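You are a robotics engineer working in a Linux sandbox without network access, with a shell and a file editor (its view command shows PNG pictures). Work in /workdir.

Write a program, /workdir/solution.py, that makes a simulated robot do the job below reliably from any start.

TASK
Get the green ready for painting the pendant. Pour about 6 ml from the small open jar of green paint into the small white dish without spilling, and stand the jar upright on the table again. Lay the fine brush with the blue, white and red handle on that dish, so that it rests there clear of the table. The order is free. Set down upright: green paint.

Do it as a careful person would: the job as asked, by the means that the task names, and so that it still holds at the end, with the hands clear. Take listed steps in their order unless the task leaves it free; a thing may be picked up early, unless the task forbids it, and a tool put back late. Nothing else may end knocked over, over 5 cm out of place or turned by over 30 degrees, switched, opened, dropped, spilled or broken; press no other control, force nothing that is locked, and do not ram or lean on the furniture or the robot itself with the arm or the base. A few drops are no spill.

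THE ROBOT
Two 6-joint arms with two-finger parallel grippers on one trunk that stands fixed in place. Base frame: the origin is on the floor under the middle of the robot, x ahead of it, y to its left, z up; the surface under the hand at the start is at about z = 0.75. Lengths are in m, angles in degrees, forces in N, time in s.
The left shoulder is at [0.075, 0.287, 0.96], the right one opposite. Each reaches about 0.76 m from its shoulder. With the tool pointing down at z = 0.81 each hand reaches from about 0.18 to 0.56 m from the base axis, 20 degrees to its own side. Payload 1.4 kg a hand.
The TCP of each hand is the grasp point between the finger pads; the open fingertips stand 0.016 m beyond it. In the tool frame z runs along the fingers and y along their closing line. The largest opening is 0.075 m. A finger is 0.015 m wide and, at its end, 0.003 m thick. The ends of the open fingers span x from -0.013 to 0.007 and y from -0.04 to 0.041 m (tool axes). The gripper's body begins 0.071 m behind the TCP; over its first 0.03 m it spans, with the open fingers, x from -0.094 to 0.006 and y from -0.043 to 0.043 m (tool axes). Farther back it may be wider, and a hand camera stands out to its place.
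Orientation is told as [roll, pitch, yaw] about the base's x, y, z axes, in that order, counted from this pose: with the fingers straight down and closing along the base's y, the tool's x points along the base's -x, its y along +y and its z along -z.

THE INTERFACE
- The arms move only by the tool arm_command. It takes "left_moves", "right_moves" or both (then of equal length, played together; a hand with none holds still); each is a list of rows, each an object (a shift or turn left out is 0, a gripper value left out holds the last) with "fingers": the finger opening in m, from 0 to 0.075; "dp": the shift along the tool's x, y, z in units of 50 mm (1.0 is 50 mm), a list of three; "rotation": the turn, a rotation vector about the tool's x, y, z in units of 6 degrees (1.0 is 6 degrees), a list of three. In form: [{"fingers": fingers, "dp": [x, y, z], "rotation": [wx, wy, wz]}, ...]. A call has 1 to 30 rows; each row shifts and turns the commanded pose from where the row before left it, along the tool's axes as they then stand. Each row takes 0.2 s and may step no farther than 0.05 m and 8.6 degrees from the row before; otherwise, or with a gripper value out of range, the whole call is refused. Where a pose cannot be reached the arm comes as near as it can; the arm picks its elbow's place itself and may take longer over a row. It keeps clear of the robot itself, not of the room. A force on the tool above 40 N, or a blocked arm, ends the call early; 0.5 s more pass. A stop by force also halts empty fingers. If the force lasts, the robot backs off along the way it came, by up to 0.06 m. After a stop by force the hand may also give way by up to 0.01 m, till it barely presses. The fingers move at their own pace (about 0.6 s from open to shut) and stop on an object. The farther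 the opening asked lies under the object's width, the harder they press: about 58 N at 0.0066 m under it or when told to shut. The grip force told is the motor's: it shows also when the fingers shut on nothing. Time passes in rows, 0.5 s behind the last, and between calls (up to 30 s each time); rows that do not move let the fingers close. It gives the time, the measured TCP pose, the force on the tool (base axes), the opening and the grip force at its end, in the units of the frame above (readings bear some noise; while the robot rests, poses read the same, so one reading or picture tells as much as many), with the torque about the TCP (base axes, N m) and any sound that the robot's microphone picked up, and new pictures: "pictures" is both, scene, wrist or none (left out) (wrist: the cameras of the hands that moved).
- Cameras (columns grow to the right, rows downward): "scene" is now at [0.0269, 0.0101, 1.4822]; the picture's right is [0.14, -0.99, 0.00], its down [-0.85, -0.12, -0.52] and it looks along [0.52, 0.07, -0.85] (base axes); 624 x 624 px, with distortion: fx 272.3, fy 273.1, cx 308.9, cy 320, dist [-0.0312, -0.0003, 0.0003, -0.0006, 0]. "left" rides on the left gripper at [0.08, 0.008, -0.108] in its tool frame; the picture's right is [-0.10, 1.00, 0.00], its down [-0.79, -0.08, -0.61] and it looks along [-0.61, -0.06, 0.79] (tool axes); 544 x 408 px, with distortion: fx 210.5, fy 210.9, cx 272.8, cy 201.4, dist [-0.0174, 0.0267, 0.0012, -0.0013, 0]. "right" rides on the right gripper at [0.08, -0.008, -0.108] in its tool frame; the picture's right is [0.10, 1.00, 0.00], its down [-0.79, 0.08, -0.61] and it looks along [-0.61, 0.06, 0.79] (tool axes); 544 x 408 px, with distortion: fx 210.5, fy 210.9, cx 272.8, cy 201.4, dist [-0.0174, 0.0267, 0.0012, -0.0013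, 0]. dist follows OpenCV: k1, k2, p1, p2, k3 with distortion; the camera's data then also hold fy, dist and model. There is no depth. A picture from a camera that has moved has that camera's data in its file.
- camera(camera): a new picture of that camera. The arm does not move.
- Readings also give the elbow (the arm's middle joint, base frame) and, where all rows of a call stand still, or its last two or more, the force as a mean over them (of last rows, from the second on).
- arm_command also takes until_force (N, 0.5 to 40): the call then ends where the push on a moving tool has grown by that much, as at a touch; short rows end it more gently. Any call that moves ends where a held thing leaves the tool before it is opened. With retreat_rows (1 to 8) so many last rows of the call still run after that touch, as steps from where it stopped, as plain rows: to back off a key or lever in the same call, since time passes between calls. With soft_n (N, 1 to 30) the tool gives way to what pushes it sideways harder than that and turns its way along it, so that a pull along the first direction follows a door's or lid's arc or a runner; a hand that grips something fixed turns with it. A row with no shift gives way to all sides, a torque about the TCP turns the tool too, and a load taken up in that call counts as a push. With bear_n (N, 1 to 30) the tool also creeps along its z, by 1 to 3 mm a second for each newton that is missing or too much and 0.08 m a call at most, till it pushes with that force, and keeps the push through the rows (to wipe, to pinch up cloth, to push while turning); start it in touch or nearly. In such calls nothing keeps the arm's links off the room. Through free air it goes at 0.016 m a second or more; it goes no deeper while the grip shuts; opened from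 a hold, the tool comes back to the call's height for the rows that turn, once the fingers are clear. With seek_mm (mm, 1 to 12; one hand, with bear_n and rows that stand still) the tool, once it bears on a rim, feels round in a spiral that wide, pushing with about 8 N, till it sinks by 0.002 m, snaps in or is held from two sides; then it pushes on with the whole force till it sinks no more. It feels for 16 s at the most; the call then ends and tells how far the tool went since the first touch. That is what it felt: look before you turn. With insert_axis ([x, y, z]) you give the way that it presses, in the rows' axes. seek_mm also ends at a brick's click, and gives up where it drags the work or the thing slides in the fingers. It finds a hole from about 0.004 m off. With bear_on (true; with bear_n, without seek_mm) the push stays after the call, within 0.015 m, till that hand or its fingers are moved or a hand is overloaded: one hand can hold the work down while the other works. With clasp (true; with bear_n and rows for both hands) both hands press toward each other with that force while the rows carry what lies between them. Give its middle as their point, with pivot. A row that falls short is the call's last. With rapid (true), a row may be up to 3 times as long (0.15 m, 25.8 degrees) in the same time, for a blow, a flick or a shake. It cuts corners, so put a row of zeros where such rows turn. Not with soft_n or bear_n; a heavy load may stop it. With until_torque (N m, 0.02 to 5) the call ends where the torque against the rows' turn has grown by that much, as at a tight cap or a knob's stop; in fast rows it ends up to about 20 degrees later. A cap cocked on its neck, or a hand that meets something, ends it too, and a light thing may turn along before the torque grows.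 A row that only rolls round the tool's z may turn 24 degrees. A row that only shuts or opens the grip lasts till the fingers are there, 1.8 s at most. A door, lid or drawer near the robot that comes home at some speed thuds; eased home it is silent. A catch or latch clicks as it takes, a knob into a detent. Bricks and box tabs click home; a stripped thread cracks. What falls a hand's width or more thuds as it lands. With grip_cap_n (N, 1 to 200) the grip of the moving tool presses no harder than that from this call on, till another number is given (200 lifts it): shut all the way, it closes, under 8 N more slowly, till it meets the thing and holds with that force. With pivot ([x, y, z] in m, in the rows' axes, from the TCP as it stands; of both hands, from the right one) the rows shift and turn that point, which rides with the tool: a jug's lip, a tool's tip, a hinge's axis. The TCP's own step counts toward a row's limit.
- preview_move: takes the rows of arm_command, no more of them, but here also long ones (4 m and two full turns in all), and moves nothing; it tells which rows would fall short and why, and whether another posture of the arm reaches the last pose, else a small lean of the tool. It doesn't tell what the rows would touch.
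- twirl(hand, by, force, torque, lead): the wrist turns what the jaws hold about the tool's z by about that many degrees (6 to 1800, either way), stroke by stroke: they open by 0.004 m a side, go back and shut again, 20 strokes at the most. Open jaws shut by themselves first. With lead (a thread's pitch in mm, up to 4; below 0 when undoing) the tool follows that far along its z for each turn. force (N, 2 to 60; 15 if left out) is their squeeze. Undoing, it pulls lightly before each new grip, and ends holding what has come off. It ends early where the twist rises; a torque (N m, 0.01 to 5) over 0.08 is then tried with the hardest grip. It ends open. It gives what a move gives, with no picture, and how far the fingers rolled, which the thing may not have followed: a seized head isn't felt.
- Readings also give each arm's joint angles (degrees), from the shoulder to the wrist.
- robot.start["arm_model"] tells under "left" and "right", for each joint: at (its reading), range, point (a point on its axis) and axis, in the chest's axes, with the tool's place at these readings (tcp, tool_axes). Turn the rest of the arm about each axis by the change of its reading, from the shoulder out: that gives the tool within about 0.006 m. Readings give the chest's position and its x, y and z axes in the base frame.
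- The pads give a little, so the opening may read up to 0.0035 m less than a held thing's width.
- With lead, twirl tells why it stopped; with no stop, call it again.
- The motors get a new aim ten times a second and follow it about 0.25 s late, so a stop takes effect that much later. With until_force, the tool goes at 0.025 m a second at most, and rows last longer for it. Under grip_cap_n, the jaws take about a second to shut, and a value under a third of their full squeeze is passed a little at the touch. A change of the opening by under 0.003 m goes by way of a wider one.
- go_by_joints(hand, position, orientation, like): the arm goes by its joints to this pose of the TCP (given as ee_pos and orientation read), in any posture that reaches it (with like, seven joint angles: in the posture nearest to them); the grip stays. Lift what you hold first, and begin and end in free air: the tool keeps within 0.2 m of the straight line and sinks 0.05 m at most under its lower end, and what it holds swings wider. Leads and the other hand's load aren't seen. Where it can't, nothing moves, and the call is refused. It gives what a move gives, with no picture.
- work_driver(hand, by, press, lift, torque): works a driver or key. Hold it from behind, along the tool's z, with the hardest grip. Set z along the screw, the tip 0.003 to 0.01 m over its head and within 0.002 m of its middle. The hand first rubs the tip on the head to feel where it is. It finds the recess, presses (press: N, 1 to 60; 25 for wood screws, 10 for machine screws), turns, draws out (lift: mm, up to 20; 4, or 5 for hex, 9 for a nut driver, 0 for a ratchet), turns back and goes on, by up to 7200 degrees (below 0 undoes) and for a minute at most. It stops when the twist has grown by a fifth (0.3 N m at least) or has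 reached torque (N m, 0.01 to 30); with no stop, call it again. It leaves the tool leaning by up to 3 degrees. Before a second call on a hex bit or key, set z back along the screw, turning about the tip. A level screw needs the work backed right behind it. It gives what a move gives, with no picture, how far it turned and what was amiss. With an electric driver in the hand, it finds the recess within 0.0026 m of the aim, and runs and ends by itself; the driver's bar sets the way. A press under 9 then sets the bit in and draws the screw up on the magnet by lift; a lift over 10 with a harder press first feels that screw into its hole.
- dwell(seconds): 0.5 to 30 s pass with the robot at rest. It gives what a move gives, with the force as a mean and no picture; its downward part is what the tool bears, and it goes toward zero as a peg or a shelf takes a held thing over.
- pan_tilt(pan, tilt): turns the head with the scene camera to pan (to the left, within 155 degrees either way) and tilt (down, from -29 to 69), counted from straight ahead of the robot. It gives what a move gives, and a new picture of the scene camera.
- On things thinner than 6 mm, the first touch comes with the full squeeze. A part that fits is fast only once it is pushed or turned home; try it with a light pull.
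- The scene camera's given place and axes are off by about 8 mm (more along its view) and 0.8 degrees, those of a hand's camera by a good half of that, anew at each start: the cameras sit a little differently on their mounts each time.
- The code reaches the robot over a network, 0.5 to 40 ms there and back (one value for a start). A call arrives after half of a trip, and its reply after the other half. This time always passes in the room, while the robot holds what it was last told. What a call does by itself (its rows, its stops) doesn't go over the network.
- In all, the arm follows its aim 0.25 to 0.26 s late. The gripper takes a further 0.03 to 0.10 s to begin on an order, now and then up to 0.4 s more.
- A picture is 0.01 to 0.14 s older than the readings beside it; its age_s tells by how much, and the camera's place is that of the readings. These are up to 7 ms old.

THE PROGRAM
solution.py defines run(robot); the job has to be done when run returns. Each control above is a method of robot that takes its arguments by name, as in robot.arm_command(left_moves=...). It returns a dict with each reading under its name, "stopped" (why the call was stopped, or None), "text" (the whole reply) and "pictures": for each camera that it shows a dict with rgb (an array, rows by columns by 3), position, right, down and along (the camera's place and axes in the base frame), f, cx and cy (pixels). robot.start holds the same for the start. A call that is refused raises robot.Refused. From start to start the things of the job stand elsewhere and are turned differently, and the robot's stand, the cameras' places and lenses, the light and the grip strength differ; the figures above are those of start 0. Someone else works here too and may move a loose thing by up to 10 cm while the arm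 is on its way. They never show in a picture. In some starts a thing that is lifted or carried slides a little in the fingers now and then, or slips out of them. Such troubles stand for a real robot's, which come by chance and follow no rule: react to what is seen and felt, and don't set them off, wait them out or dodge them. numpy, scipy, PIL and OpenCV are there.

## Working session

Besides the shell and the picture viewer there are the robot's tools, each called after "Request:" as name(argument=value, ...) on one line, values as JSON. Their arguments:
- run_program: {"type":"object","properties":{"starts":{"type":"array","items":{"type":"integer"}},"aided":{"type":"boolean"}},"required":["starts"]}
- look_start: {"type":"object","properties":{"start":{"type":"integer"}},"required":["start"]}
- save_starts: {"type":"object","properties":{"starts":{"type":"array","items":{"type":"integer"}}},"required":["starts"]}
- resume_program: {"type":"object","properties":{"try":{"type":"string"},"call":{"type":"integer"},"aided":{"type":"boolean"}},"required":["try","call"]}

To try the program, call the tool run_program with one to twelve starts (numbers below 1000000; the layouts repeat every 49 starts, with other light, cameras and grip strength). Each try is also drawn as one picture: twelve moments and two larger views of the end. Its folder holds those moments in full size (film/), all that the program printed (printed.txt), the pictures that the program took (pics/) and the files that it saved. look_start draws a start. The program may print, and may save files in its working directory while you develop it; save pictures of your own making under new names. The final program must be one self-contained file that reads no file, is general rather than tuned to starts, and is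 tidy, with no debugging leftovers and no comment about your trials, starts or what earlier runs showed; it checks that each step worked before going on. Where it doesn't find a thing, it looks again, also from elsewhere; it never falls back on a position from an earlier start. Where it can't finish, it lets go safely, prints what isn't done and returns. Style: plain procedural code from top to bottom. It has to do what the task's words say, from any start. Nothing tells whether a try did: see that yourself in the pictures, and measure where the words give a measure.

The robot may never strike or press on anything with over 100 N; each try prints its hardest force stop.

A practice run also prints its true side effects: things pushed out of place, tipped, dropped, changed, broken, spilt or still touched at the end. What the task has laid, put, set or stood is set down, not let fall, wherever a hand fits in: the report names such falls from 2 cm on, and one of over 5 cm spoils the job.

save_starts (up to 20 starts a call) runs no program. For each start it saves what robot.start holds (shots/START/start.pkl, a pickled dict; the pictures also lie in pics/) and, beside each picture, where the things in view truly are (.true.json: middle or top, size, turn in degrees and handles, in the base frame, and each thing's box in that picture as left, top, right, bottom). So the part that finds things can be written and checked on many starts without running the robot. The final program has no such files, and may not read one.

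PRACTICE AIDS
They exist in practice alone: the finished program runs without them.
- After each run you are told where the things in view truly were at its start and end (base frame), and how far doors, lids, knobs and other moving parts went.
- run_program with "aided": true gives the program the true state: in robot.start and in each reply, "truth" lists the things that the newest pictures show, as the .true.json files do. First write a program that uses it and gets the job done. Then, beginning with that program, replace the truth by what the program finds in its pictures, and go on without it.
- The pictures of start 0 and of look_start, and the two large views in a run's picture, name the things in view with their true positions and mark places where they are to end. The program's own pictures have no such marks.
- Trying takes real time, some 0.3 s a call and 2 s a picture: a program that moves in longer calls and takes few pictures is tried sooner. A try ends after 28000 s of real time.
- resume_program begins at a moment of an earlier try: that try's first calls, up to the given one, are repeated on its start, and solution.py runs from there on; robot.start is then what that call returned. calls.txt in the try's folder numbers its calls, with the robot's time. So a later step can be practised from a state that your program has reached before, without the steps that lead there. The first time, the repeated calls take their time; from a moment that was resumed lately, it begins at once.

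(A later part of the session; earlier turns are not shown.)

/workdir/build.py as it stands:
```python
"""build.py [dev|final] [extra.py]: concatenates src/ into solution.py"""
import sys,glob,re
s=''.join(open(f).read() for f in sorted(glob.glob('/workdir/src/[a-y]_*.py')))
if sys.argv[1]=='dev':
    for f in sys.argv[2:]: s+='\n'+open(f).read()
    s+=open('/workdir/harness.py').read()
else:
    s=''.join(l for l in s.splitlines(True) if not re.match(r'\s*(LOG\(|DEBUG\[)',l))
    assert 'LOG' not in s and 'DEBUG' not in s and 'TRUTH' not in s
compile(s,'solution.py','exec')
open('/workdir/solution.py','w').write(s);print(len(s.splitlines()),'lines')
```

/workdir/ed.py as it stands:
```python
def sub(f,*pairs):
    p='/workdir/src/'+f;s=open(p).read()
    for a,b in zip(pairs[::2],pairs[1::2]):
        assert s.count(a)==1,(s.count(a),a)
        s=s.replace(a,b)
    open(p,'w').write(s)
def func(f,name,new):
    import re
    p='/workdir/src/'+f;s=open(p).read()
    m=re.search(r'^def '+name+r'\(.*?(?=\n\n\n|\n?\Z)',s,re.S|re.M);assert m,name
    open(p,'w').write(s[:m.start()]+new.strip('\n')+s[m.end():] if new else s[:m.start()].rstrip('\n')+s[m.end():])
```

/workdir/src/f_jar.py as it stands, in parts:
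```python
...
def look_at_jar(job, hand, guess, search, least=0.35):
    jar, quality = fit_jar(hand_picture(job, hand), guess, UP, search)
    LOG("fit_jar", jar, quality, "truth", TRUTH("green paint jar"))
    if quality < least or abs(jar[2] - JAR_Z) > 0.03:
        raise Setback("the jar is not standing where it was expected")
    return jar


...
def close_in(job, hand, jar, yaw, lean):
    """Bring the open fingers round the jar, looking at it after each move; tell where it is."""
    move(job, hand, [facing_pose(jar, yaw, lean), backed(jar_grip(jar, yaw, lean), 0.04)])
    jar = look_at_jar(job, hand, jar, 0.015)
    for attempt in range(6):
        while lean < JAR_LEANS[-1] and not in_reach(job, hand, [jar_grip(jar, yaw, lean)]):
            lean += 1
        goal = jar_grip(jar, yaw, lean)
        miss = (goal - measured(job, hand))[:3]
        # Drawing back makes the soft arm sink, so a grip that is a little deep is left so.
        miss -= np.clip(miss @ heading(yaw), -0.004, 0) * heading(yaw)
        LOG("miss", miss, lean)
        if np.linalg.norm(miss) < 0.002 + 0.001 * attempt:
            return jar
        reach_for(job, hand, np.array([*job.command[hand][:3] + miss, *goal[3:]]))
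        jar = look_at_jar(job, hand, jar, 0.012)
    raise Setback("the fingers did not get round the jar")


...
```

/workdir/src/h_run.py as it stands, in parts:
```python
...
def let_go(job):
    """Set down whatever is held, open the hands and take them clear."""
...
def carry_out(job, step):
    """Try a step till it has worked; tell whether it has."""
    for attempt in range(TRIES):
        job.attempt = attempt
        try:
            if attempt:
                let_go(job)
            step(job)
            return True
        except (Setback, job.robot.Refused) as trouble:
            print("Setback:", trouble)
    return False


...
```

Request:
run_program(starts=[98,100,103,104,107,114,127,128,129,150,106,119], aided=true)

```text
start 98: the program ran to its end; ended at 165 s after 173 calls; force stops 0; side effects: none; picture: runs/039_start98/film.png
truly, at the start (base frame, m): green paint jar middle [0.511, -0.175, 0.768], turned 130.0 degrees; mixing dish middle [0.468, 0.062, 0.763], turned -158.0 degrees; work table top [0.765, -0.05, 0.75], turned -90.0 degrees; fine paint brush middle [0.482, -0.114, 0.753], turned 180.0 degrees; flat paint brush middle [0.505, 0.285, 0.754], turned -98.0 degrees; wooden liner brush middle [0.515, -0.395, 0.753], turned 103.0 degrees; sponge middle [0.53, -0.55, 0.766]; resin brush middle [0.538, 0.285, 0.753], turned -94.0 degrees; half-painted pendant middle [0.55, -0.051, 0.751], turned -90.0 degrees; cotton bud middle [0.585, -0.41, 0.752], turned 70.0 degrees; cotton bud middle [0.608, -0.435, 0.752], turned 81.0 degrees; necklace middle [0.622, -0.512, 0.752], turned -90.0 degrees; blue paint jar lid middle [0.625, -0.325, 0.785], turned -80.0 degrees
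truly, at the end (base frame, m): green paint jar middle [0.618, 0.047, 0.768], turned 133.0 degrees; mixing dish middle [0.468, 0.062, 0.763], turned -160.0 degrees; work table top [0.765, -0.05, 0.75], turned -90.0 degrees; fine paint brush middle [0.462, 0.065, 0.778], turned 145.0 degrees; wooden liner brush middle [0.515, -0.395, 0.753], turned 103.0 degrees; sponge middle [0.53, -0.55, 0.766]; pencil middle [0.48, 0.57, 0.754], turned -86.0 degrees; yellow pendant middle [0.58, 0.51, 0.805], turned -90.0 degrees; banding wheel middle [0.58, 0.51, 0.798], turned to -0.0 degrees (shut 0.0, open 360.0); flat paint brush middle [0.505, 0.285, 0.754], turned -98.0 degrees; cotton bud middle [0.585, -0.41, 0.752], turned 70.0 degrees; banding wheel base middle [0.58, 0.51, 0.768], turned -90.0 degrees; resin brush middle [0.538, 0.285, 0.753], turned -94.0 degrees; cotton bud middle [0.608, -0.435, 0.752], turned 81.0 degrees; blue paint jar lid middle [0.625, -0.325, 0.785], turned -80.0 degrees; necklace middle [0.622, -0.512, 0.752], turned -90.0 degrees
truly, parts that move: banding wheel turns from 0 (shut) to 360 (open) degrees: -0 at the start, -0 to -0 on the way, -0 at the end

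start 100: the program ran to its end; ended at 169 s after 157 calls; force stops 0; side effects: none; picture: runs/039_start100/film.png
truly, at the start (base frame, m): green paint jar middle [0.434, -0.13, 0.768], turned 75.0 degrees; mixing dish middle [0.409, 0.089, 0.763], turned -111.0 degrees; work table top [0.715, 0.0, 0.75], turned -90.0 degrees; fine paint brush middle [0.263, -0.183, 0.753], turned -51.0 degrees; sponge middle [0.48, -0.5, 0.766]; half-painted pendant middle [0.5, -0.001, 0.751], turned -90.0 degrees; wooden liner brush middle [0.465, -0.345, 0.753], turned 103.0 degrees; flat paint brush middle [0.455, 0.335, 0.754], turned -98.0 degrees; resin brush middle [0.488, 0.335, 0.753], turned -94.0 degrees; cotton bud middle [0.535, -0.36, 0.752], turned 70.0 degrees; cotton bud middle [0.558, -0.385, 0.752], turned 81.0 degrees; necklace middle [0.572, -0.462, 0.752], turned -90.0 degrees; green paint jar lid middle [0.552, -0.097, 0.755], turned -90.0 degrees; blue paint jar lid middle [0.575, -0.275, 0.785], turned -80.0 degrees; blue paint jar middle [0.575, -0.275, 0.768], turned -80.0 degrees; yellow paint jar lid middle [0.705, 0.128, 0.785], turned -68.0 degrees
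truly, at the end (base frame, m): green paint jar middle [0.434, -0.06, 0.768], turned 102.0 degrees; mixing dish middle [0.409, 0.089, 0.763], turned -110.0 degrees; work table top [0.715, 0.0, 0.75], turned -90.0 degrees; fine paint brush middle [0.413, 0.082, 0.778], turned -103.0 degrees; sponge middle [0.48, -0.5, 0.766]; flat paint brush middle [0.455, 0.335, 0.754], turned -98.0 degrees; wooden liner brush middle [0.465, -0.345, 0.753], turned 103.0 degrees; yellow pendant middle [0.53, 0.56, 0.805], turned -90.0 degrees; banding wheel middle [0.53, 0.56, 0.798], turned to -0.0 degrees (shut 0.0, open 360.0); resin brush middle [0.488, 0.335, 0.753], turned -94.0 degrees; pencil middle [0.43, 0.62, 0.754], turned -86.0 degrees; cotton bud middle [0.535, -0.36, 0.752], turned 70.0 degrees; banding wheel base middle [0.53, 0.56, 0.768], turned -90.0 degrees; cotton bud middle [0.558, -0.385, 0.752], turned 81.0 degrees; necklace middle [0.572, -0.462, 0.752], turned -90.0 degrees; blue paint jar lid middle [0.575, -0.275, 0.785], turned -80.0 degrees
truly, parts that move: banding wheel turns from 0 (shut) to 360 (open) degrees: -0 at the start, -0 to -0 on the way, -0 at the end

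start 103: the program ran to its end; ended at 171 s after 160 calls; force stops 0; side effects: none; picture: runs/039_start103/film.png
truly, at the start (base frame, m): green paint jar middle [0.622, 0.018, 0.768], turned 18.0 degrees; mixing dish middle [0.338, -0.053, 0.763], turned -172.0 degrees; work table top [0.715, 0.0, 0.75], turned -90.0 degrees; fine paint brush middle [0.469, -0.142, 0.753], turned -68.0 degrees; flat paint brush middle [0.455, 0.335, 0.754], turned -98.0 degrees; resin brush middle [0.488, 0.335, 0.753], turned -94.0 degrees; yellow pendant middle [0.53, 0.56, 0.805], turned -90.0 degrees; pencil middle [0.43, 0.62, 0.754], turned -86.0 degrees; banding wheel middle [0.53, 0.56, 0.798], turned to -0.0 degrees (shut 0.0, open 360.0); banding wheel base middle [0.53, 0.56, 0.768], turned -90.0 degrees; half-painted pendant middle [0.5, -0.001, 0.751], turned -90.0 degrees; green paint jar lid middle [0.552, -0.097, 0.755], turned -90.0 degrees; wooden liner brush middle [0.465, -0.345, 0.753], turned 103.0 degrees; blue paint jar lid middle [0.575, -0.275, 0.785], turned -80.0 degrees; blue paint jar middle [0.575, -0.275, 0.768], turned -80.0 degrees; square pendant blank middle [0.65, 0.41, 0.752], turned -84.0 degrees
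truly, at the end (base frame, m): green paint jar middle [0.438, 0.047, 0.768], turned -8.0 degrees; mixing dish middle [0.338, -0.053, 0.763], turned -171.0 degrees; work table top [0.715, 0.0, 0.75], turned -90.0 degrees; fine paint brush middle [0.344, -0.054, 0.778], turned -51.0 degrees; sponge middle [0.48, -0.5, 0.766]; wooden liner brush middle [0.465, -0.345, 0.753], turned 103.0 degrees; yellow pendant middle [0.53, 0.56, 0.805], turned -90.0 degrees; flat paint brush middle [0.455, 0.335, 0.754], turned -98.0 degrees; banding wheel middle [0.53, 0.56, 0.798], turned to -0.0 degrees (shut 0.0, open 360.0); resin brush middle [0.488, 0.335, 0.753], turned -94.0 degrees; pencil middle [0.43, 0.62, 0.754], turned -86.0 degrees; cotton bud middle [0.535, -0.36, 0.752], turned 70.0 degrees; banding wheel base middle [0.53, 0.56, 0.768], turned -90.0 degrees; cotton bud middle [0.558, -0.385, 0.752], turned 81.0 degrees; necklace middle [0.572, -0.462, 0.752], turned -90.0 degrees; blue paint jar lid middle [0.575, -0.275, 0.785], turned -80.0 degrees
truly, parts that move: banding wheel turns from 0 (shut) to 360 (open) degrees: -0 at the start, -0 to -0 on the way, -0 at the end

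start 104: the program ran to its end; ended at 199 s after 225 calls; force stops 0; side effects: none; picture: runs/039_start104/film.png
truly, at the start (base frame, m): green paint jar middle [0.586, 0.021, 0.768], turned -28.0 degrees; mixing dish middle [0.36, 0.186, 0.763], turned 68.0 degrees; work table top [0.665, 0.0, 0.75], turned -90.0 degrees; fine paint brush middle [0.298, -0.121, 0.753], turned 68.0 degrees; flat paint brush middle [0.405, 0.335, 0.754], turned -98.0 degrees; resin brush middle [0.438, 0.335, 0.753], turned -94.0 degrees; half-painted pendant middle [0.45, -0.001, 0.751], turned -90.0 degrees; green paint jar lid middle [0.502, -0.097, 0.755], turned -90.0 degrees; blue paint jar lid middle [0.525, -0.275, 0.785], turned -80.0 degrees; wooden liner brush middle [0.415, -0.345, 0.753], turned 103.0 degrees; yellow pendant middle [0.48, 0.56, 0.805], turned -90.0 degrees; orange paint jar lid middle [0.664, 0.203, 0.785], turned -124.0 degrees; blue paint jar middle [0.525, -0.275, 0.768], turned -80.0 degrees; square pendant blank middle [0.6, 0.41, 0.752], turned -84.0 degrees; banding wheel middle [0.48, 0.56, 0.798], turned to -0.0 degrees (shut 0.0, open 360.0); yellow paint jar lid middle [0.655, 0.128, 0.785], turned -68.0 degrees
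truly, at the end (base frame, m): green paint jar middle [0.492, 0.109, 0.768], turned 15.0 degrees; mixing dish middle [0.357, 0.185, 0.763], turned 58.0 degrees; work table top [0.665, 0.0, 0.75], turned -90.0 degrees; fine paint brush middle [0.361, 0.188, 0.778], turned 140.0 degrees; yellow pendant middle [0.48, 0.56, 0.805], turned -90.0 degrees; flat paint brush middle [0.405, 0.335, 0.754], turned -98.0 degrees; banding wheel middle [0.48, 0.56, 0.798], turned to -0.0 degrees (shut 0.0, open 360.0); sponge middle [0.43, -0.5, 0.766]; resin brush middle [0.438, 0.335, 0.753], turned -94.0 degrees; wooden liner brush middle [0.415, -0.345, 0.753], turned 103.0 degrees; banding wheel base middle [0.48, 0.56, 0.768], turned -90.0 degrees; pencil middle [0.38, 0.62, 0.754], turned -86.0 degrees; cotton bud middle [0.485, -0.36, 0.752], turned 70.0 degrees; cotton bud middle [0.508, -0.385, 0.752], turned 81.0 degrees; necklace middle [0.522, -0.462, 0.752], turned -90.0 degrees; blue paint jar lid middle [0.525, -0.275, 0.785], turned -80.0 degrees
truly, parts that move: banding wheel turns from 0 (shut) to 360 (open) degrees: -0 at the start, -0 to -0 on the way, -0 at the end
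Setback: the brush is not where it was expected

start 107: the program ran to its end; ended at 176 s after 199 calls; force stops 0; side effects: none; picture: runs/039_start107/film.png
truly, at the start (base frame, m): green paint jar middle [0.679, -0.05, 0.768], turned 110.0 degrees; mixing dish middle [0.379, 0.143, 0.763], turned 48.0 degrees; work table top [0.715, 0.05, 0.75], turned -90.0 degrees; fine paint brush middle [0.285, -0.188, 0.753], turned 137.0 degrees; sponge middle [0.48, -0.45, 0.766]; half-painted pendant middle [0.5, 0.049, 0.751], turned -90.0 degrees; wooden liner brush middle [0.465, -0.295, 0.753], turned 103.0 degrees; flat paint brush middle [0.455, 0.385, 0.754], turned -98.0 degrees; cotton bud middle [0.535, -0.31, 0.752], turned 70.0 degrees; necklace middle [0.572, -0.412, 0.752], turned -90.0 degrees; cotton bud middle [0.558, -0.335, 0.752], turned 81.0 degrees; resin brush middle [0.488, 0.385, 0.753], turned -94.0 degrees; green paint jar lid middle [0.552, -0.047, 0.755], turned -90.0 degrees; blue paint jar lid middle [0.575, -0.225, 0.785], turned -80.0 degrees; blue paint jar middle [0.575, -0.225, 0.768], turned -80.0 degrees; water glass middle [0.65, -0.315, 0.787], turned -90.0 degrees
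truly, at the end (base frame, m): green paint jar middle [0.389, 0.009, 0.768], turned 131.0 degrees; mixing dish middle [0.379, 0.141, 0.763], turned 54.0 degrees; work table top [0.715, 0.05, 0.75], turned -90.0 degrees; fine paint brush middle [0.377, 0.141, 0.778], turned 153.0 degrees; flat paint brush middle [0.455, 0.385, 0.754], turned -98.0 degrees; sponge middle [0.48, -0.45, 0.766]; resin brush middle [0.488, 0.385, 0.753], turned -94.0 degrees; yellow pendant middle [0.53, 0.61, 0.805], turned -90.0 degrees; banding wheel middle [0.53, 0.61, 0.798], turned to -0.0 degrees (shut 0.0, open 360.0); wooden liner brush middle [0.465, -0.295, 0.753], turned 103.0 degrees; pencil middle [0.43, 0.67, 0.754], turned -86.0 degrees; necklace middle [0.572, -0.412, 0.752], turned -90.0 degrees; banding wheel base middle [0.53, 0.61, 0.768], turned -90.0 degrees; cotton bud middle [0.535, -0.31, 0.752], turned 70.0 degrees; cotton bud middle [0.558, -0.335, 0.752], turned 81.0 degrees; blue paint jar lid middle [0.575, -0.225, 0.785], turned -80.0 degrees
truly, parts that move: banding wheel turns from 0 (shut) to 360 (open) degrees: -0 at the start, -0 to -0 on the way, -0 at the end; curing lamp drawer slides from 0 (shut) to 100 (open) mm: 0 at the start, 0 to 0 on the way, 0 at the end

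start 114: the program ran to its end; ended at 177 s after 173 calls; force stops 0; side effects: none; picture: runs/039_start114/film.png
truly, at the start (base frame, m): green paint jar middle [0.679, 0.03, 0.768], turned -176.0 degrees; mixing dish middle [0.299, 0.076, 0.763], turned -99.0 degrees; work table top [0.765, 0.05, 0.75], turned -90.0 degrees; fine paint brush middle [0.374, -0.081, 0.753], turned -127.0 degrees; half-painted pendant middle [0.55, 0.048, 0.751], turned -90.0 degrees; flat paint brush middle [0.505, 0.385, 0.754], turned -98.0 degrees; resin brush middle [0.538, 0.385, 0.753], turned -94.0 degrees; green paint jar lid middle [0.602, -0.047, 0.755], turned -90.0 degrees; wooden liner brush middle [0.515, -0.295, 0.753], turned 103.0 degrees
truly, at the end (base frame, m): green paint jar middle [0.438, 0.033, 0.768], turned 148.0 degrees; mixing dish middle [0.299, 0.076, 0.763], turned -99.0 degrees; work table top [0.765, 0.05, 0.75], turned -90.0 degrees; fine paint brush middle [0.304, 0.074, 0.778], turned -91.0 degrees; flat paint brush middle [0.505, 0.385, 0.754], turned -98.0 degrees; sponge middle [0.53, -0.45, 0.766]; resin brush middle [0.538, 0.385, 0.753], turned -94.0 degrees; yellow pendant middle [0.58, 0.61, 0.805], turned -90.0 degrees; wooden liner brush middle [0.515, -0.295, 0.753], turned 103.0 degrees; banding wheel middle [0.58, 0.61, 0.798], turned to -0.0 degrees (shut 0.0, open 360.0); pencil middle [0.48, 0.67, 0.754], turned -86.0 degrees; banding wheel base middle [0.58, 0.61, 0.768], turned -90.0 degrees; cotton bud middle [0.585, -0.31, 0.752], turned 70.0 degrees; necklace middle [0.622, -0.412, 0.752], turned -90.0 degrees; cotton bud middle [0.608, -0.335, 0.752], turned 81.0 degrees; blue paint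 jar lid middle [0.625, -0.225, 0.785], turned -80.0 degrees
truly, parts that move: banding wheel turns from 0 (shut) to 360 (open) degrees: -0 at the start, -0 to -0 on the way, -0 at the end

start 127: the program ran to its end; ended at 179 s after 193 calls; force stops 0; side effects: none; picture: runs/039_start127/film.png
truly, at the start (base frame, m): green paint jar middle [0.563, -0.241, 0.768], turned -22.0 degrees; mixing dish middle [0.48, 0.071, 0.763], turned 158.0 degrees; work table top [0.765, -0.05, 0.75], turned -90.0 degrees; fine paint brush middle [0.321, -0.148, 0.753], turned -115.0 degrees; flat paint brush middle [0.505, 0.285, 0.754], turned -98.0 degrees; resin brush middle [0.538, 0.285, 0.753], turned -94.0 degrees; half-painted pendant middle [0.55, -0.052, 0.751], turned -90.0 degrees; sponge middle [0.53, -0.55, 0.766]; wooden liner brush middle [0.515, -0.395, 0.753], turned 103.0 degrees; cotton bud middle [0.585, -0.41, 0.752], turned 70.0 degrees
truly, at the end (base frame, m): green paint jar middle [0.489, -0.097, 0.768], turned 11.0 degrees; mixing dish middle [0.478, 0.071, 0.763], turned 150.0 degrees; work table top [0.765, -0.05, 0.75], turned -90.0 degrees; fine paint brush middle [0.484, 0.07, 0.778], turned -54.0 degrees; wooden liner brush middle [0.515, -0.395, 0.753], turned 103.0 degrees; pencil middle [0.48, 0.57, 0.754], turned -86.0 degrees; yellow pendant middle [0.58, 0.51, 0.805], turned -90.0 degrees; banding wheel middle [0.58, 0.51, 0.798], turned to -0.0 degrees (shut 0.0, open 360.0); sponge middle [0.53, -0.55, 0.766]; flat paint brush middle [0.505, 0.285, 0.754], turned -98.0 degrees; banding wheel base middle [0.58, 0.51, 0.768], turned -90.0 degrees; resin brush middle [0.538, 0.285, 0.753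], turned -94.0 degrees; cotton bud middle [0.585, -0.41, 0.752], turned 70.0 degrees; cotton bud middle [0.608, -0.435, 0.752], turned 81.0 degrees; blue paint jar lid middle [0.625, -0.325, 0.785], turned -80.0 degrees; necklace middle [0.622, -0.512, 0.752], turned -90.0 degrees
truly, parts that move: banding wheel turns from 0 (shut) to 360 (open) degrees: -0 at the start, -0 to -0 on the way, -0 at the end

start 128: the program ran to its end; ended at 158 s after 150 calls; force stops 0; side effects: none; picture: runs/039_start128/film.png
truly, at the start (base frame, m): green paint jar middle [0.667, -0.113, 0.768], turned -101.0 degrees; mixing dish middle [0.462, -0.022, 0.763], turned 163.0 degrees; work table top [0.765, 0.0, 0.75], turned -90.0 degrees; fine paint brush middle [0.293, -0.089, 0.753], turned -36.0 degrees; half-painted pendant middle [0.55, -0.002, 0.751], turned -90.0 degrees; flat paint brush middle [0.505, 0.335, 0.754], turned -98.0 degrees; wooden liner brush middle [0.515, -0.345, 0.753], turned 103.0 degrees; green paint jar lid middle [0.602, -0.097, 0.755], turned -90.0 degrees; resin brush middle [0.538, 0.335, 0.753], turned -94.0 degrees; blue paint jar lid middle [0.625, -0.275, 0.785], turned -80.0 degrees; blue paint jar middle [0.625, -0.275, 0.768], turned -80.0 degrees; cotton bud middle [0.585, -0.36, 0.752], turned 70.0 degrees; cotton bud middle [0.608, -0.385, 0.752], turned 81.0 degrees
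truly, at the end (base frame, m): green paint jar middle [0.541, -0.123, 0.768], turned -98.0 degrees; mixing dish middle [0.462, -0.022, 0.763], turned 163.0 degrees; work table top [0.765, 0.0, 0.75], turned -90.0 degrees; fine paint brush middle [0.462, -0.021, 0.778], turned -56.0 degrees; sponge middle [0.53, -0.5, 0.766]; wooden liner brush middle [0.515, -0.345, 0.753], turned 103.0 degrees; flat paint brush middle [0.505, 0.335, 0.754], turned -98.0 degrees; yellow pendant middle [0.58, 0.56, 0.805], turned -90.0 degrees; resin brush middle [0.538, 0.335, 0.753], turned -94.0 degrees; banding wheel middle [0.58, 0.56, 0.798], turned to -0.0 degrees (shut 0.0, open 360.0); pencil middle [0.48, 0.62, 0.754], turned -86.0 degrees; cotton bud middle [0.585, -0.36, 0.752], turned 70.0 degrees; cotton bud middle [0.608, -0.385, 0.752], turned 81.0 degrees; banding wheel base middle [0.58, 0.56, 0.768], turned -90.0 degrees; necklace middle [0.622, -0.462, 0.752], turned -90.0 degrees; blue paint jar lid middle [0.625, -0.275, 0.785], turned -80.0 degrees
truly, parts that move: banding wheel turns from 0 (shut) to 360 (open) degrees: -0 at the start, -0 to -0 on the way, -0 at the end

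start 129: the program ran to its end; ended at 257 s after 326 calls; force stops 0; side effects: none; picture: runs/039_start129/film.png
truly, at the start (base frame, m): green paint jar middle [0.575, -0.191, 0.768], turned -164.0 degrees; mixing dish middle [0.35, 0.178, 0.763], turned 15.0 degrees; work table top [0.715, 0.0, 0.75], turned -90.0 degrees; fine paint brush middle [0.241, -0.149, 0.753], turned -117.0 degrees; sponge middle [0.48, -0.5, 0.766]; wooden liner brush middle [0.465, -0.345, 0.753], turned 103.0 degrees; cotton bud middle [0.535, -0.36, 0.752], turned 70.0 degrees; flat paint brush middle [0.455, 0.335, 0.754], turned -98.0 degrees; half-painted pendant middle [0.5, -0.001, 0.751], turned -90.0 degrees; cotton bud middle [0.558, -0.385, 0.752], turned 81.0 degrees; necklace middle [0.572, -0.462, 0.752], turned -90.0 degrees; resin brush middle [0.488, 0.335, 0.753], turned -94.0 degrees; blue paint jar lid middle [0.575, -0.275, 0.785], turned -80.0 degrees; blue paint jar middle [0.575, -0.275, 0.768], turned -80.0 degrees; water glass middle [0.65, -0.365, 0.787], turned -90.0 degrees; green paint jar lid middle [0.552, -0.097, 0.755], turned -90.0 degrees
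truly, at the end (base frame, m): green paint jar middle [0.466, 0.097, 0.768], turned -58.0 degrees; mixing dish middle [0.347, 0.178, 0.763], turned 7.0 degrees; work table top [0.715, 0.0, 0.75], turned -90.0 degrees; fine paint brush middle [0.357, 0.18, 0.778], turned -45.0 degrees; flat paint brush middle [0.455, 0.335, 0.754], turned -98.0 degrees; yellow pendant middle [0.53, 0.56, 0.805], turned -90.0 degrees; sponge middle [0.48, -0.5, 0.766]; banding wheel middle [0.53, 0.56, 0.798], turned to -0.0 degrees (shut 0.0, open 360.0); resin brush middle [0.488, 0.335, 0.753], turned -94.0 degrees; pencil middle [0.43, 0.62, 0.754], turned -86.0 degrees; wooden liner brush middle [0.465, -0.345, 0.753], turned 103.0 degrees; banding wheel base middle [0.53, 0.56, 0.768], turned -90.0 degrees; cotton bud middle [0.535, -0.36, 0.752], turned 70.0 degrees; cotton bud middle [0.558, -0.385, 0.752], turned 81.0 degrees; necklace middle [0.572, -0.462, 0.752], turned -90.0 degrees; blue paint jar lid middle [0.575, -0.275, 0.785], turned -80.0 degrees
truly, parts that move: banding wheel turns from 0 (shut) to 360 (open) degrees: -0 at the start, -0 to -0 on the way, -0 at the end
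Setback: the jar has slid in the fingers
Setback: the fingers did not get round the jar

start 150: the program ran to its end; ended at 196 s after 254 calls; force stops 0; side effects: none; picture: runs/039_start150/film.png
truly, at the start (base frame, m): green paint jar middle [0.662, -0.027, 0.768], turned 26.0 degrees; mixing dish middle [0.522, 0.119, 0.763], turned -162.0 degrees; work table top [0.715, 0.0, 0.75], turned -90.0 degrees; fine paint brush middle [0.436, -0.137, 0.753], turned 2.0 degrees; half-painted pendant middle [0.5, -0.001, 0.751], turned -90.0 degrees; flat paint brush middle [0.455, 0.335, 0.754], turned -98.0 degrees; resin brush middle [0.488, 0.335, 0.753], turned -94.0 degrees; green paint jar lid middle [0.552, -0.097, 0.755], turned -90.0 degrees; wooden liner brush middle [0.465, -0.345, 0.753], turned 103.0 degrees; blue paint jar lid middle [0.575, -0.275, 0.785], turned -80.0 degrees
truly, at the end (base frame, m): green paint jar middle [0.661, 0.169, 0.768], turned 11.0 degrees; mixing dish middle [0.521, 0.117, 0.763], turned -156.0 degrees; work table top [0.715, 0.0, 0.75], turned -90.0 degrees; fine paint brush middle [0.522, 0.115, 0.778], turned -38.0 degrees; sponge middle [0.48, -0.5, 0.766]; flat paint brush middle [0.455, 0.335, 0.754], turned -98.0 degrees; yellow pendant middle [0.53, 0.56, 0.805], turned -90.0 degrees; banding wheel middle [0.53, 0.56, 0.798], turned to -0.0 degrees (shut 0.0, open 360.0); resin brush middle [0.488, 0.335, 0.753], turned -94.0 degrees; wooden liner brush middle [0.465, -0.345, 0.753], turned 103.0 degrees; pencil middle [0.43, 0.62, 0.754], turned -86.0 degrees; banding wheel base middle [0.53, 0.56, 0.768], turned -90.0 degrees; cotton bud middle [0.535, -0.36, 0.752],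 turned 70.0 degrees; cotton bud middle [0.558, -0.385, 0.752], turned 81.0 degrees; necklace middle [0.572, -0.462, 0.752], turned -90.0 degrees; blue paint jar lid middle [0.575, -0.275, 0.785], turned -80.0 degrees
truly, parts that move: banding wheel turns from 0 (shut) to 360 (open) degrees: -0 at the start, -0 to -0 on the way, -0 at the end
Setback: the jar has left the fingers

start 106: the program ran to its end; ended at 241 s after 290 calls; force stops 0; side effects: none; picture: runs/039_start106/film.png
truly, at the start (base frame, m): green paint jar middle [0.712, 0.004, 0.768], turned 97.0 degrees; mixing dish middle [0.294, 0.132, 0.763], turned -111.0 degrees; work table top [0.765, 0.05, 0.75], turned -90.0 degrees; fine paint brush middle [0.268, -0.078, 0.753], turned 91.0 degrees; sponge middle [0.53, -0.45, 0.766]; wooden liner brush middle [0.515, -0.295, 0.753], turned 103.0 degrees; half-painted pendant middle [0.55, 0.049, 0.751], turned -90.0 degrees; flat paint brush middle [0.505, 0.385, 0.754], turned -98.0 degrees; cotton bud middle [0.585, -0.31, 0.752], turned 70.0 degrees; resin brush middle [0.538, 0.385, 0.753], turned -94.0 degrees; cotton bud middle [0.608, -0.335, 0.752], turned 81.0 degrees; necklace middle [0.622, -0.412, 0.752], turned -90.0 degrees; green paint jar lid middle [0.602, -0.047, 0.755], turned -90.0 degrees; blue paint jar lid middle [0.625, -0.225, 0.785], turned -80.0 degrees
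truly, at the end (base frame, m): green paint jar middle [0.417, 0.062, 0.768], turned 60.0 degrees; mixing dish middle [0.294, 0.132, 0.763], turned -111.0 degrees; work table top [0.765, 0.05, 0.75], turned -90.0 degrees; fine paint brush middle [0.293, 0.135, 0.778], turned -26.0 degrees; sponge middle [0.53, -0.45, 0.766]; flat paint brush middle [0.505, 0.385, 0.754], turned -98.0 degrees; resin brush middle [0.538, 0.385, 0.753], turned -94.0 degrees; wooden liner brush middle [0.515, -0.295, 0.753], turned 103.0 degrees; yellow pendant middle [0.58, 0.61, 0.805], turned -90.0 degrees; banding wheel middle [0.58, 0.61, 0.798], turned to -0.0 degrees (shut 0.0, open 360.0); cotton bud middle [0.585, -0.31, 0.752], turned 70.0 degrees; pencil middle [0.48, 0.67, 0.754], turned -86.0 degrees; necklace middle [0.622, -0.412, 0.752], turned -90.0 degrees; cotton bud middle [0.608, -0.335, 0.752], turned 81.0 degrees; banding wheel base middle [0.58, 0.61, 0.768], turned -90.0 degrees; blue paint jar lid middle [0.625, -0.225, 0.785], turned -80.0 degrees
truly, parts that move: banding wheel turns from 0 (shut) to 360 (open) degrees: -0 at the start, -0 to -0 on the way, -0 at the end
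Setback: the brush is not where it was expected

start 119: the program ran to its end; ended at 248 s after 357 calls; force stops 0; side effects: none; picture: runs/039_start119/film.png
truly, at the start (base frame, m): green paint jar middle [0.654, -0.093, 0.768], turned 28.0 degrees; mixing dish middle [0.39, 0.247, 0.763], turned 88.0 degrees; work table top [0.765, 0.05, 0.75], turned -90.0 degrees; fine paint brush middle [0.312, -0.143, 0.753], turned -38.0 degrees; sponge middle [0.53, -0.45, 0.766]; flat paint brush middle [0.505, 0.385, 0.754], turned -98.0 degrees; wooden liner brush middle [0.515, -0.295, 0.753], turned 103.0 degrees; resin brush middle [0.538, 0.385, 0.753], turned -94.0 degrees; cotton bud middle [0.585, -0.31, 0.752], turned 70.0 degrees; half-painted pendant middle [0.55, 0.049, 0.751], turned -90.0 degrees; cotton bud middle [0.608, -0.335, 0.752], turned 81.0 degrees; necklace middle [0.622, -0.412, 0.752], turned -90.0 degrees; blue paint jar lid middle [0.625, -0.225, 0.785], turned -80.0 degrees; blue paint jar middle [0.625, -0.225, 0.768], turned -80.0 degrees
truly, at the end (base frame, m): green paint jar middle [0.51, 0.174, 0.768], turned 95.0 degrees; mixing dish middle [0.389, 0.246, 0.763], turned 82.0 degrees; work table top [0.765, 0.05, 0.75], turned -90.0 degrees; fine paint brush middle [0.388, 0.251, 0.778], turned -21.0 degrees; sponge middle [0.53, -0.45, 0.766]; flat paint brush middle [0.505, 0.385, 0.754], turned -98.0 degrees; wooden liner brush middle [0.515, -0.295, 0.753], turned 103.0 degrees; resin brush middle [0.538, 0.385, 0.753], turned -94.0 degrees; yellow pendant middle [0.58, 0.61, 0.805], turned -90.0 degrees; banding wheel middle [0.58, 0.61, 0.798], turned to -0.0 degrees (shut 0.0, open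 360.0); cotton bud middle [0.585, -0.31, 0.752], turned 70.0 degrees; necklace middle [0.622, -0.412, 0.752], turned -90.0 degrees; cotton bud middle [0.608, -0.335, 0.752], turned 81.0 degrees; pencil middle [0.48, 0.67, 0.754], turned -86.0 degrees; banding wheel base middle [0.58, 0.61, 0.768], turned -90.0 degrees; blue paint jar lid middle [0.625, -0.225, 0.785], turned -80.0 degrees
truly, parts that move: banding wheel turns from 0 (shut) to 360 (open) degrees: -0 at the start, -0 to -0 on the way, -0 at the end
Setback: the brush is not where it was expected
```

```bash
cd /workdir; grep -h "^POUR\|^AREA [1-9]" runs/039*/log.txt | sed 's/\[\[[^]]*\]//; s/\[\[.*//' | tr '\n' ' '; echo; grep -h "^STAND" runs/039*/log.txt | awk '{printf "%.1f ", $NF*1000}'; echo; grep -h "^BRIM" runs/039*/log.txt | awk '{printf "%s ", $NF}'; echo; grep "!!" runs/039*/log.txt | cut -c1-200;  grep -v " pv " runs/039_start150/log.txt | sed -n '/^miss/,/^PRINT/p' | sed '/^PRINT/q' | grep -v "P 1 " | cut -c1-150; echo; grep -v " pv " runs/039_start129/log.txt | grep -v "P 1 " | grep -B26 "did not get round" | cut -c1-130
```

```text
POUR 43.6 110.3  -72 112]  AREA 1346 POUR 44.3 110.1  135 111]  AREA 1411 POUR 43.7 110.5  45 107]  AREA 1277 POUR 43.9 109.7  164 107]  AREA 1227 POUR 49.3 110.4  -97 112]  AREA 1432 POUR 49.6 110.1  9 111]  AREA 1295 POUR 44 110.8  -34 113]  AREA 1407 POUR 43.4 110.4  10 113]  AREA 1482 POUR 44.1 110.3  67 108]  AREA 1241 POUR 43.8 110.5  4 110]  AREA 1301 POUR 44.1 110.9  -23 110]  AREA 1308 POUR 49 109.9  -139 108]  AREA 1303 
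-0.2 1.9 -6.8 -1.4 -2.5 -0.3 -2.8 -0.0 -0.9 1.0 -2.1 -0.7 -1.6 -2.5 -4.4 
0.6029 0.5634 0.5651 0.6121 0.4937 0.5977 0.5255 0.4671 0.4562 0.603 0.4584 0.5737 
runs/039_start150/log.txt:   #62 t=30.9 l 12 [0.6252 0.0056 0.8222] [0.2 -52.7 -15.4] F [-8.6 5.3 1.6] w 0.0001 39.4 !! stopped in row 11 (left hand): the held thing left the tool; the commanded pose 
miss [0.0384 -0.0048 -0.0343] 52
   #54 t=22.1 l 13 [0.6627 -0.0277 0.7748] [-0.4 -53 -13.2] F [-14.4 8.5 2.9] w 0.0649 0.1
fit_jar [0.6666 -0.0277 0.7699] 0.6909 truth [[0.662 -0.027 0.768] 26 0]
miss [0.0003 0.0009 0.002] 53
   #58 t=24.5 l 3 [0.6634 -0.0275 0.7754] [-0.2 -53.2 -13.6] F [-1.4 0.5 1] w 0.0275 57.3
GRIP 0.0275 57.3 [0.0025 0 0.0059] 53.2
   #60 t=27.0 l 10 [0.653 -0.0245 0.7929] [0.4 -52.2 -14.2] F [9.4 -5.6 -2.4] w 0.0275 56.9
held jar [0.0042 -0.0006 0.0041] 0.5692 0.0007033 truth [[0.652 -0.023 0.785] 26 1]
   #62 t=30.9 l 12 [0.6252 0.0056 0.8222] [0.2 -52.7 -15.4] F [-8.6 5.3 1.6] w 0.0001 39.4 !! stopped in row 11 (left hand): the held thing left the t
PRINT Setback: the jar has left the fingers

way right [113 0 0.055] [0.01 -0.015]
grip left 15 43 0.1051
   #98 t=58.9 l 3 [0.3419 0.4392 1.019] [-0.2 -49.9 0.2] F [-0.3 0.4 0.6] w 0.0652 0.1
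   #99 t=63.8 l 22 [0.4476 -0.0629 0.8549] [0 -43.9 -26.3] F [-4.6 6.7 0.4] w 0.0652 0.1
fit_jar [0.5069 -0.1006 0.7774] 0.734 truth [[0.51 -0.098 0.768] -128 0]
grip left 15 43 0
   #109 t=67.5 l 7 [0.4767 -0.0854 0.813] [0.5 -42.9 -26.9] F [-4.5 3.9 1.7] w 0.0652 0.1
fit_jar [0.5079 -0.1 0.7763] 0.7223 truth [[0.51 -0.098 0.768] -128 0]
miss [0.031 -0.0145 -0.0341] 43
   #113 t=71.8 l 13 [0.51 -0.1037 0.7827] [0 -43.9 -26.6] F [-4.6 4.2 1] w 0.0652 0
fit_jar [0.4995 -0.0938 0.7786] 0.5558 truth [[0.51 -0.098 0.768] -128 0]
miss [-0.0071 0.0081 -0.0015] 43
   #117 t=74.1 l 3 [0.5052 -0.0975 0.774] [0.2 -43.7 -26.9] F [6 -6.8 -0.8] w 0.0652 0.1
fit_jar [0.5066 -0.0995 0.7756] 0.6152 truth [[0.51 -0.098 0.768] -128 0]
miss [0.0012 -0.0021 0.0045] 43
   #121 t=76.1 l 2 [0.5039 -0.0963 0.7736] [0.5 -43.1 -27.1] F [-1.4 -0.2 -2.3] w 0.0652 0
fit_jar [0.5073 -0.1003 0.7757] 0.5931 truth [[0.51 -0.098 0.768] -128 0]
miss [0.0031 -0.0039 0.0048] 43
   #125 t=78.2 l 2 [0.5084 -0.1002 0.7835] [0.4 -43.4 -27] F [-4.8 4 0.7] w 0.0652 0
fit_jar [0.4971 -0.0919 0.7806] 0.5426 truth [[0.51 -0.098 0.768] -128 0]
miss [-0.008 0.0066 -0.0003] 43
   #129 t=80.5 l 3 [0.4996 -0.0921 0.7759] [0.9 -42.2 -27.3] F [5.3 -5.4 -1.8] w 0.0652 0.1
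fit_jar [0.5048 -0.0975 0.7765] 0.5886 truth [[0.51 -0.098 0.768] -128 0]
miss [0.005 -0.0054 0.0034] 43
   #133 t=82.7 l 3 [0.5064 -0.0992 0.7881] [0.3 -43.6 -27] F [-3.6 3.3 0.8] w 0.0652 0
fit_jar [0.5116 -0.1041 0.7722] 0.558 truth [[0.51 -0.098 0.768] -128 0]
PRINT Setback: the fingers did not get round the jar
```

```bash
cd /workdir && cat > e1.py <<'E'
from ed import *
sub('f_jar.py','''        jar = look_at_jar(job, hand, jar, 0.012)
''','''        jar = jar + (look_at_jar(job, hand, jar, 0.012) - jar) / (1 + attempt / 2)
''')
E
python e1.py && python build.py final && awk 'length>120' solution.py; grep -n "#" solution.py | grep -v "# ----" | cut -c1-150; grep -n "print\|open(\|truth\|pickle" solution.py; python -m pyflakes solution.py 2>&1 | head
```

```text
1136 lines
19:# The things of the job.
28:JAR_PROFILE = ((0.0025, 0.0143), (0.004, 0.015), (0.0245, 0.015), (0.0275, 0.0124), (0.037, 0.0122))  # z, radius
30:BRUSH_BANDS = np.array([(-0.092, -0.040), (-0.032, 0.025), (0.034, 0.066)])  # red, white, blue; from the middle
31:RESTING_GAP = 0.033  # farthest from the dish's middle that the brush's middle rests safely
33:# The paint is thick: how much leaves the jar depends on how far it is tilted, not on for how long.
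34:POUR_TILTS = (111.0, 118.0)  # for 6 ml, and for topping up
35:PLANNED_TILT = 114.0  # that a way of pouring has to reach
36:POOL_AREA = 1350.0  # mm2 that 6 ml cover in the dish
37:WATCH_TILT = 50.0  # the camera sees the dish past the jar
38:BRIM_TILT = 66.0  # the paint is about to run
41:# Ways of pouring, the best first: the roll of the left wrist, the tilt at which it begins to roll,
42:# and how far short of a distant dish the jar stays at first.
46:# The hands; points are in tool axes.
57:                  (0.0065, 0.0028, 0.016), (0.0065, 0.0075, -0.011), (0.0065, 0.0196, -0.04))  # y from the pad
59:POURING_LEAN = 54  # leaning farther reaches farther, but holds the jar too high up for pouring
63:# The arms stand on a plate that overhangs the table; this is its upper front edge.
66:# Grips on the brush, the best first: how far the hand leans along the brush, and how far it tips about it.
69:BRUSH_MARGINS = (0.025, 0.012, 0.0)  # reach to spare round a place seen from the head
70:CLOSE_MARGINS = (0.007, 0.0)  # and round a place seen from the hand
583:        del picture["clear"]  # in so wide a search, nothing behind the hand counts as possibly there
643:    liked = (0, 15, -15, 30, -30)[job.attempt % 5]  # a new attempt comes from a new side
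722:        # Drawing back makes the soft arm sink, so a grip that is a little deep is left so.
741:    # The head's map of the table is off by as much as its place for the jar was.
780:        if jar[2] > job.held.stood[2] + 0.004:  # something lies under it
1121:            print("Setback:", trouble)
1136:            print("Not done:", name)
python3.13: No module named pyflakes
```

```bash
cd /workdir && cat > e1.py <<'E'
from ed import *
sub('h_run.py','''            if attempt:
                let_go(job)
''','''            if attempt or (job.held and step is not do_standing):
                let_go(job)
''')
E
python e1.py && python build.py final && tail -42 solution.py && cp solution.py old/final1.py
```

```text
1136 lines
# ---------------------------------------------------------------- the job

def let_go(job):
    """Set down whatever is held, open the hands and take them clear."""
    if job.held and job.held.name == "jar":
        stand_jar(job, [job.held.hand])
    elif job.held:
        swing_to(job, job.held.hand, moved(job.held.taken, 0.06 * UP), 0.02)
        move(job, job.held.hand, [moved(job.held.taken, 0.01 * UP)])
        lower_to_touch(job, job.held.hand)
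        job.held = None
    for hand in SIDE:
        set_fingers(job, hand, min(job.reading[hand + "_width"] + 0.025, 0.07))
        park(job, hand)


def carry_out(job, step):
    """Try a step till it has worked; tell whether it has."""
    for attempt in range(TRIES):
        job.attempt = attempt
        try:
            if attempt or (job.held and step is not do_standing):
                let_go(job)
            step(job)
            return True
        except (Setback, job.robot.Refused) as trouble:
            print("Setback:", trouble)
    return False


def run(robot):
    job = SimpleNamespace(robot=robot, reading=robot.start, command={}, camera_shift={}, held=None, seen={},
                          grid=level_grid(WORK_MIDDLE, WORK_HALF, MAP_CELL), room=None, missed=set(), attempt=0)
    for hand in SIDE:
        job.command[hand], job.camera_shift[hand] = measured(job, hand), np.zeros(3)
    for hand in SIDE:
        park(job, hand)
        calibrate_camera(job, hand)
    for name, step in (("pouring the paint", do_pouring), ("standing the jar upright", do_standing),
                       ("laying the brush on the dish", do_brush), ("taking the hands clear", let_go)):
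        if not carry_out(job, step):
            print("Not done:", name)
```

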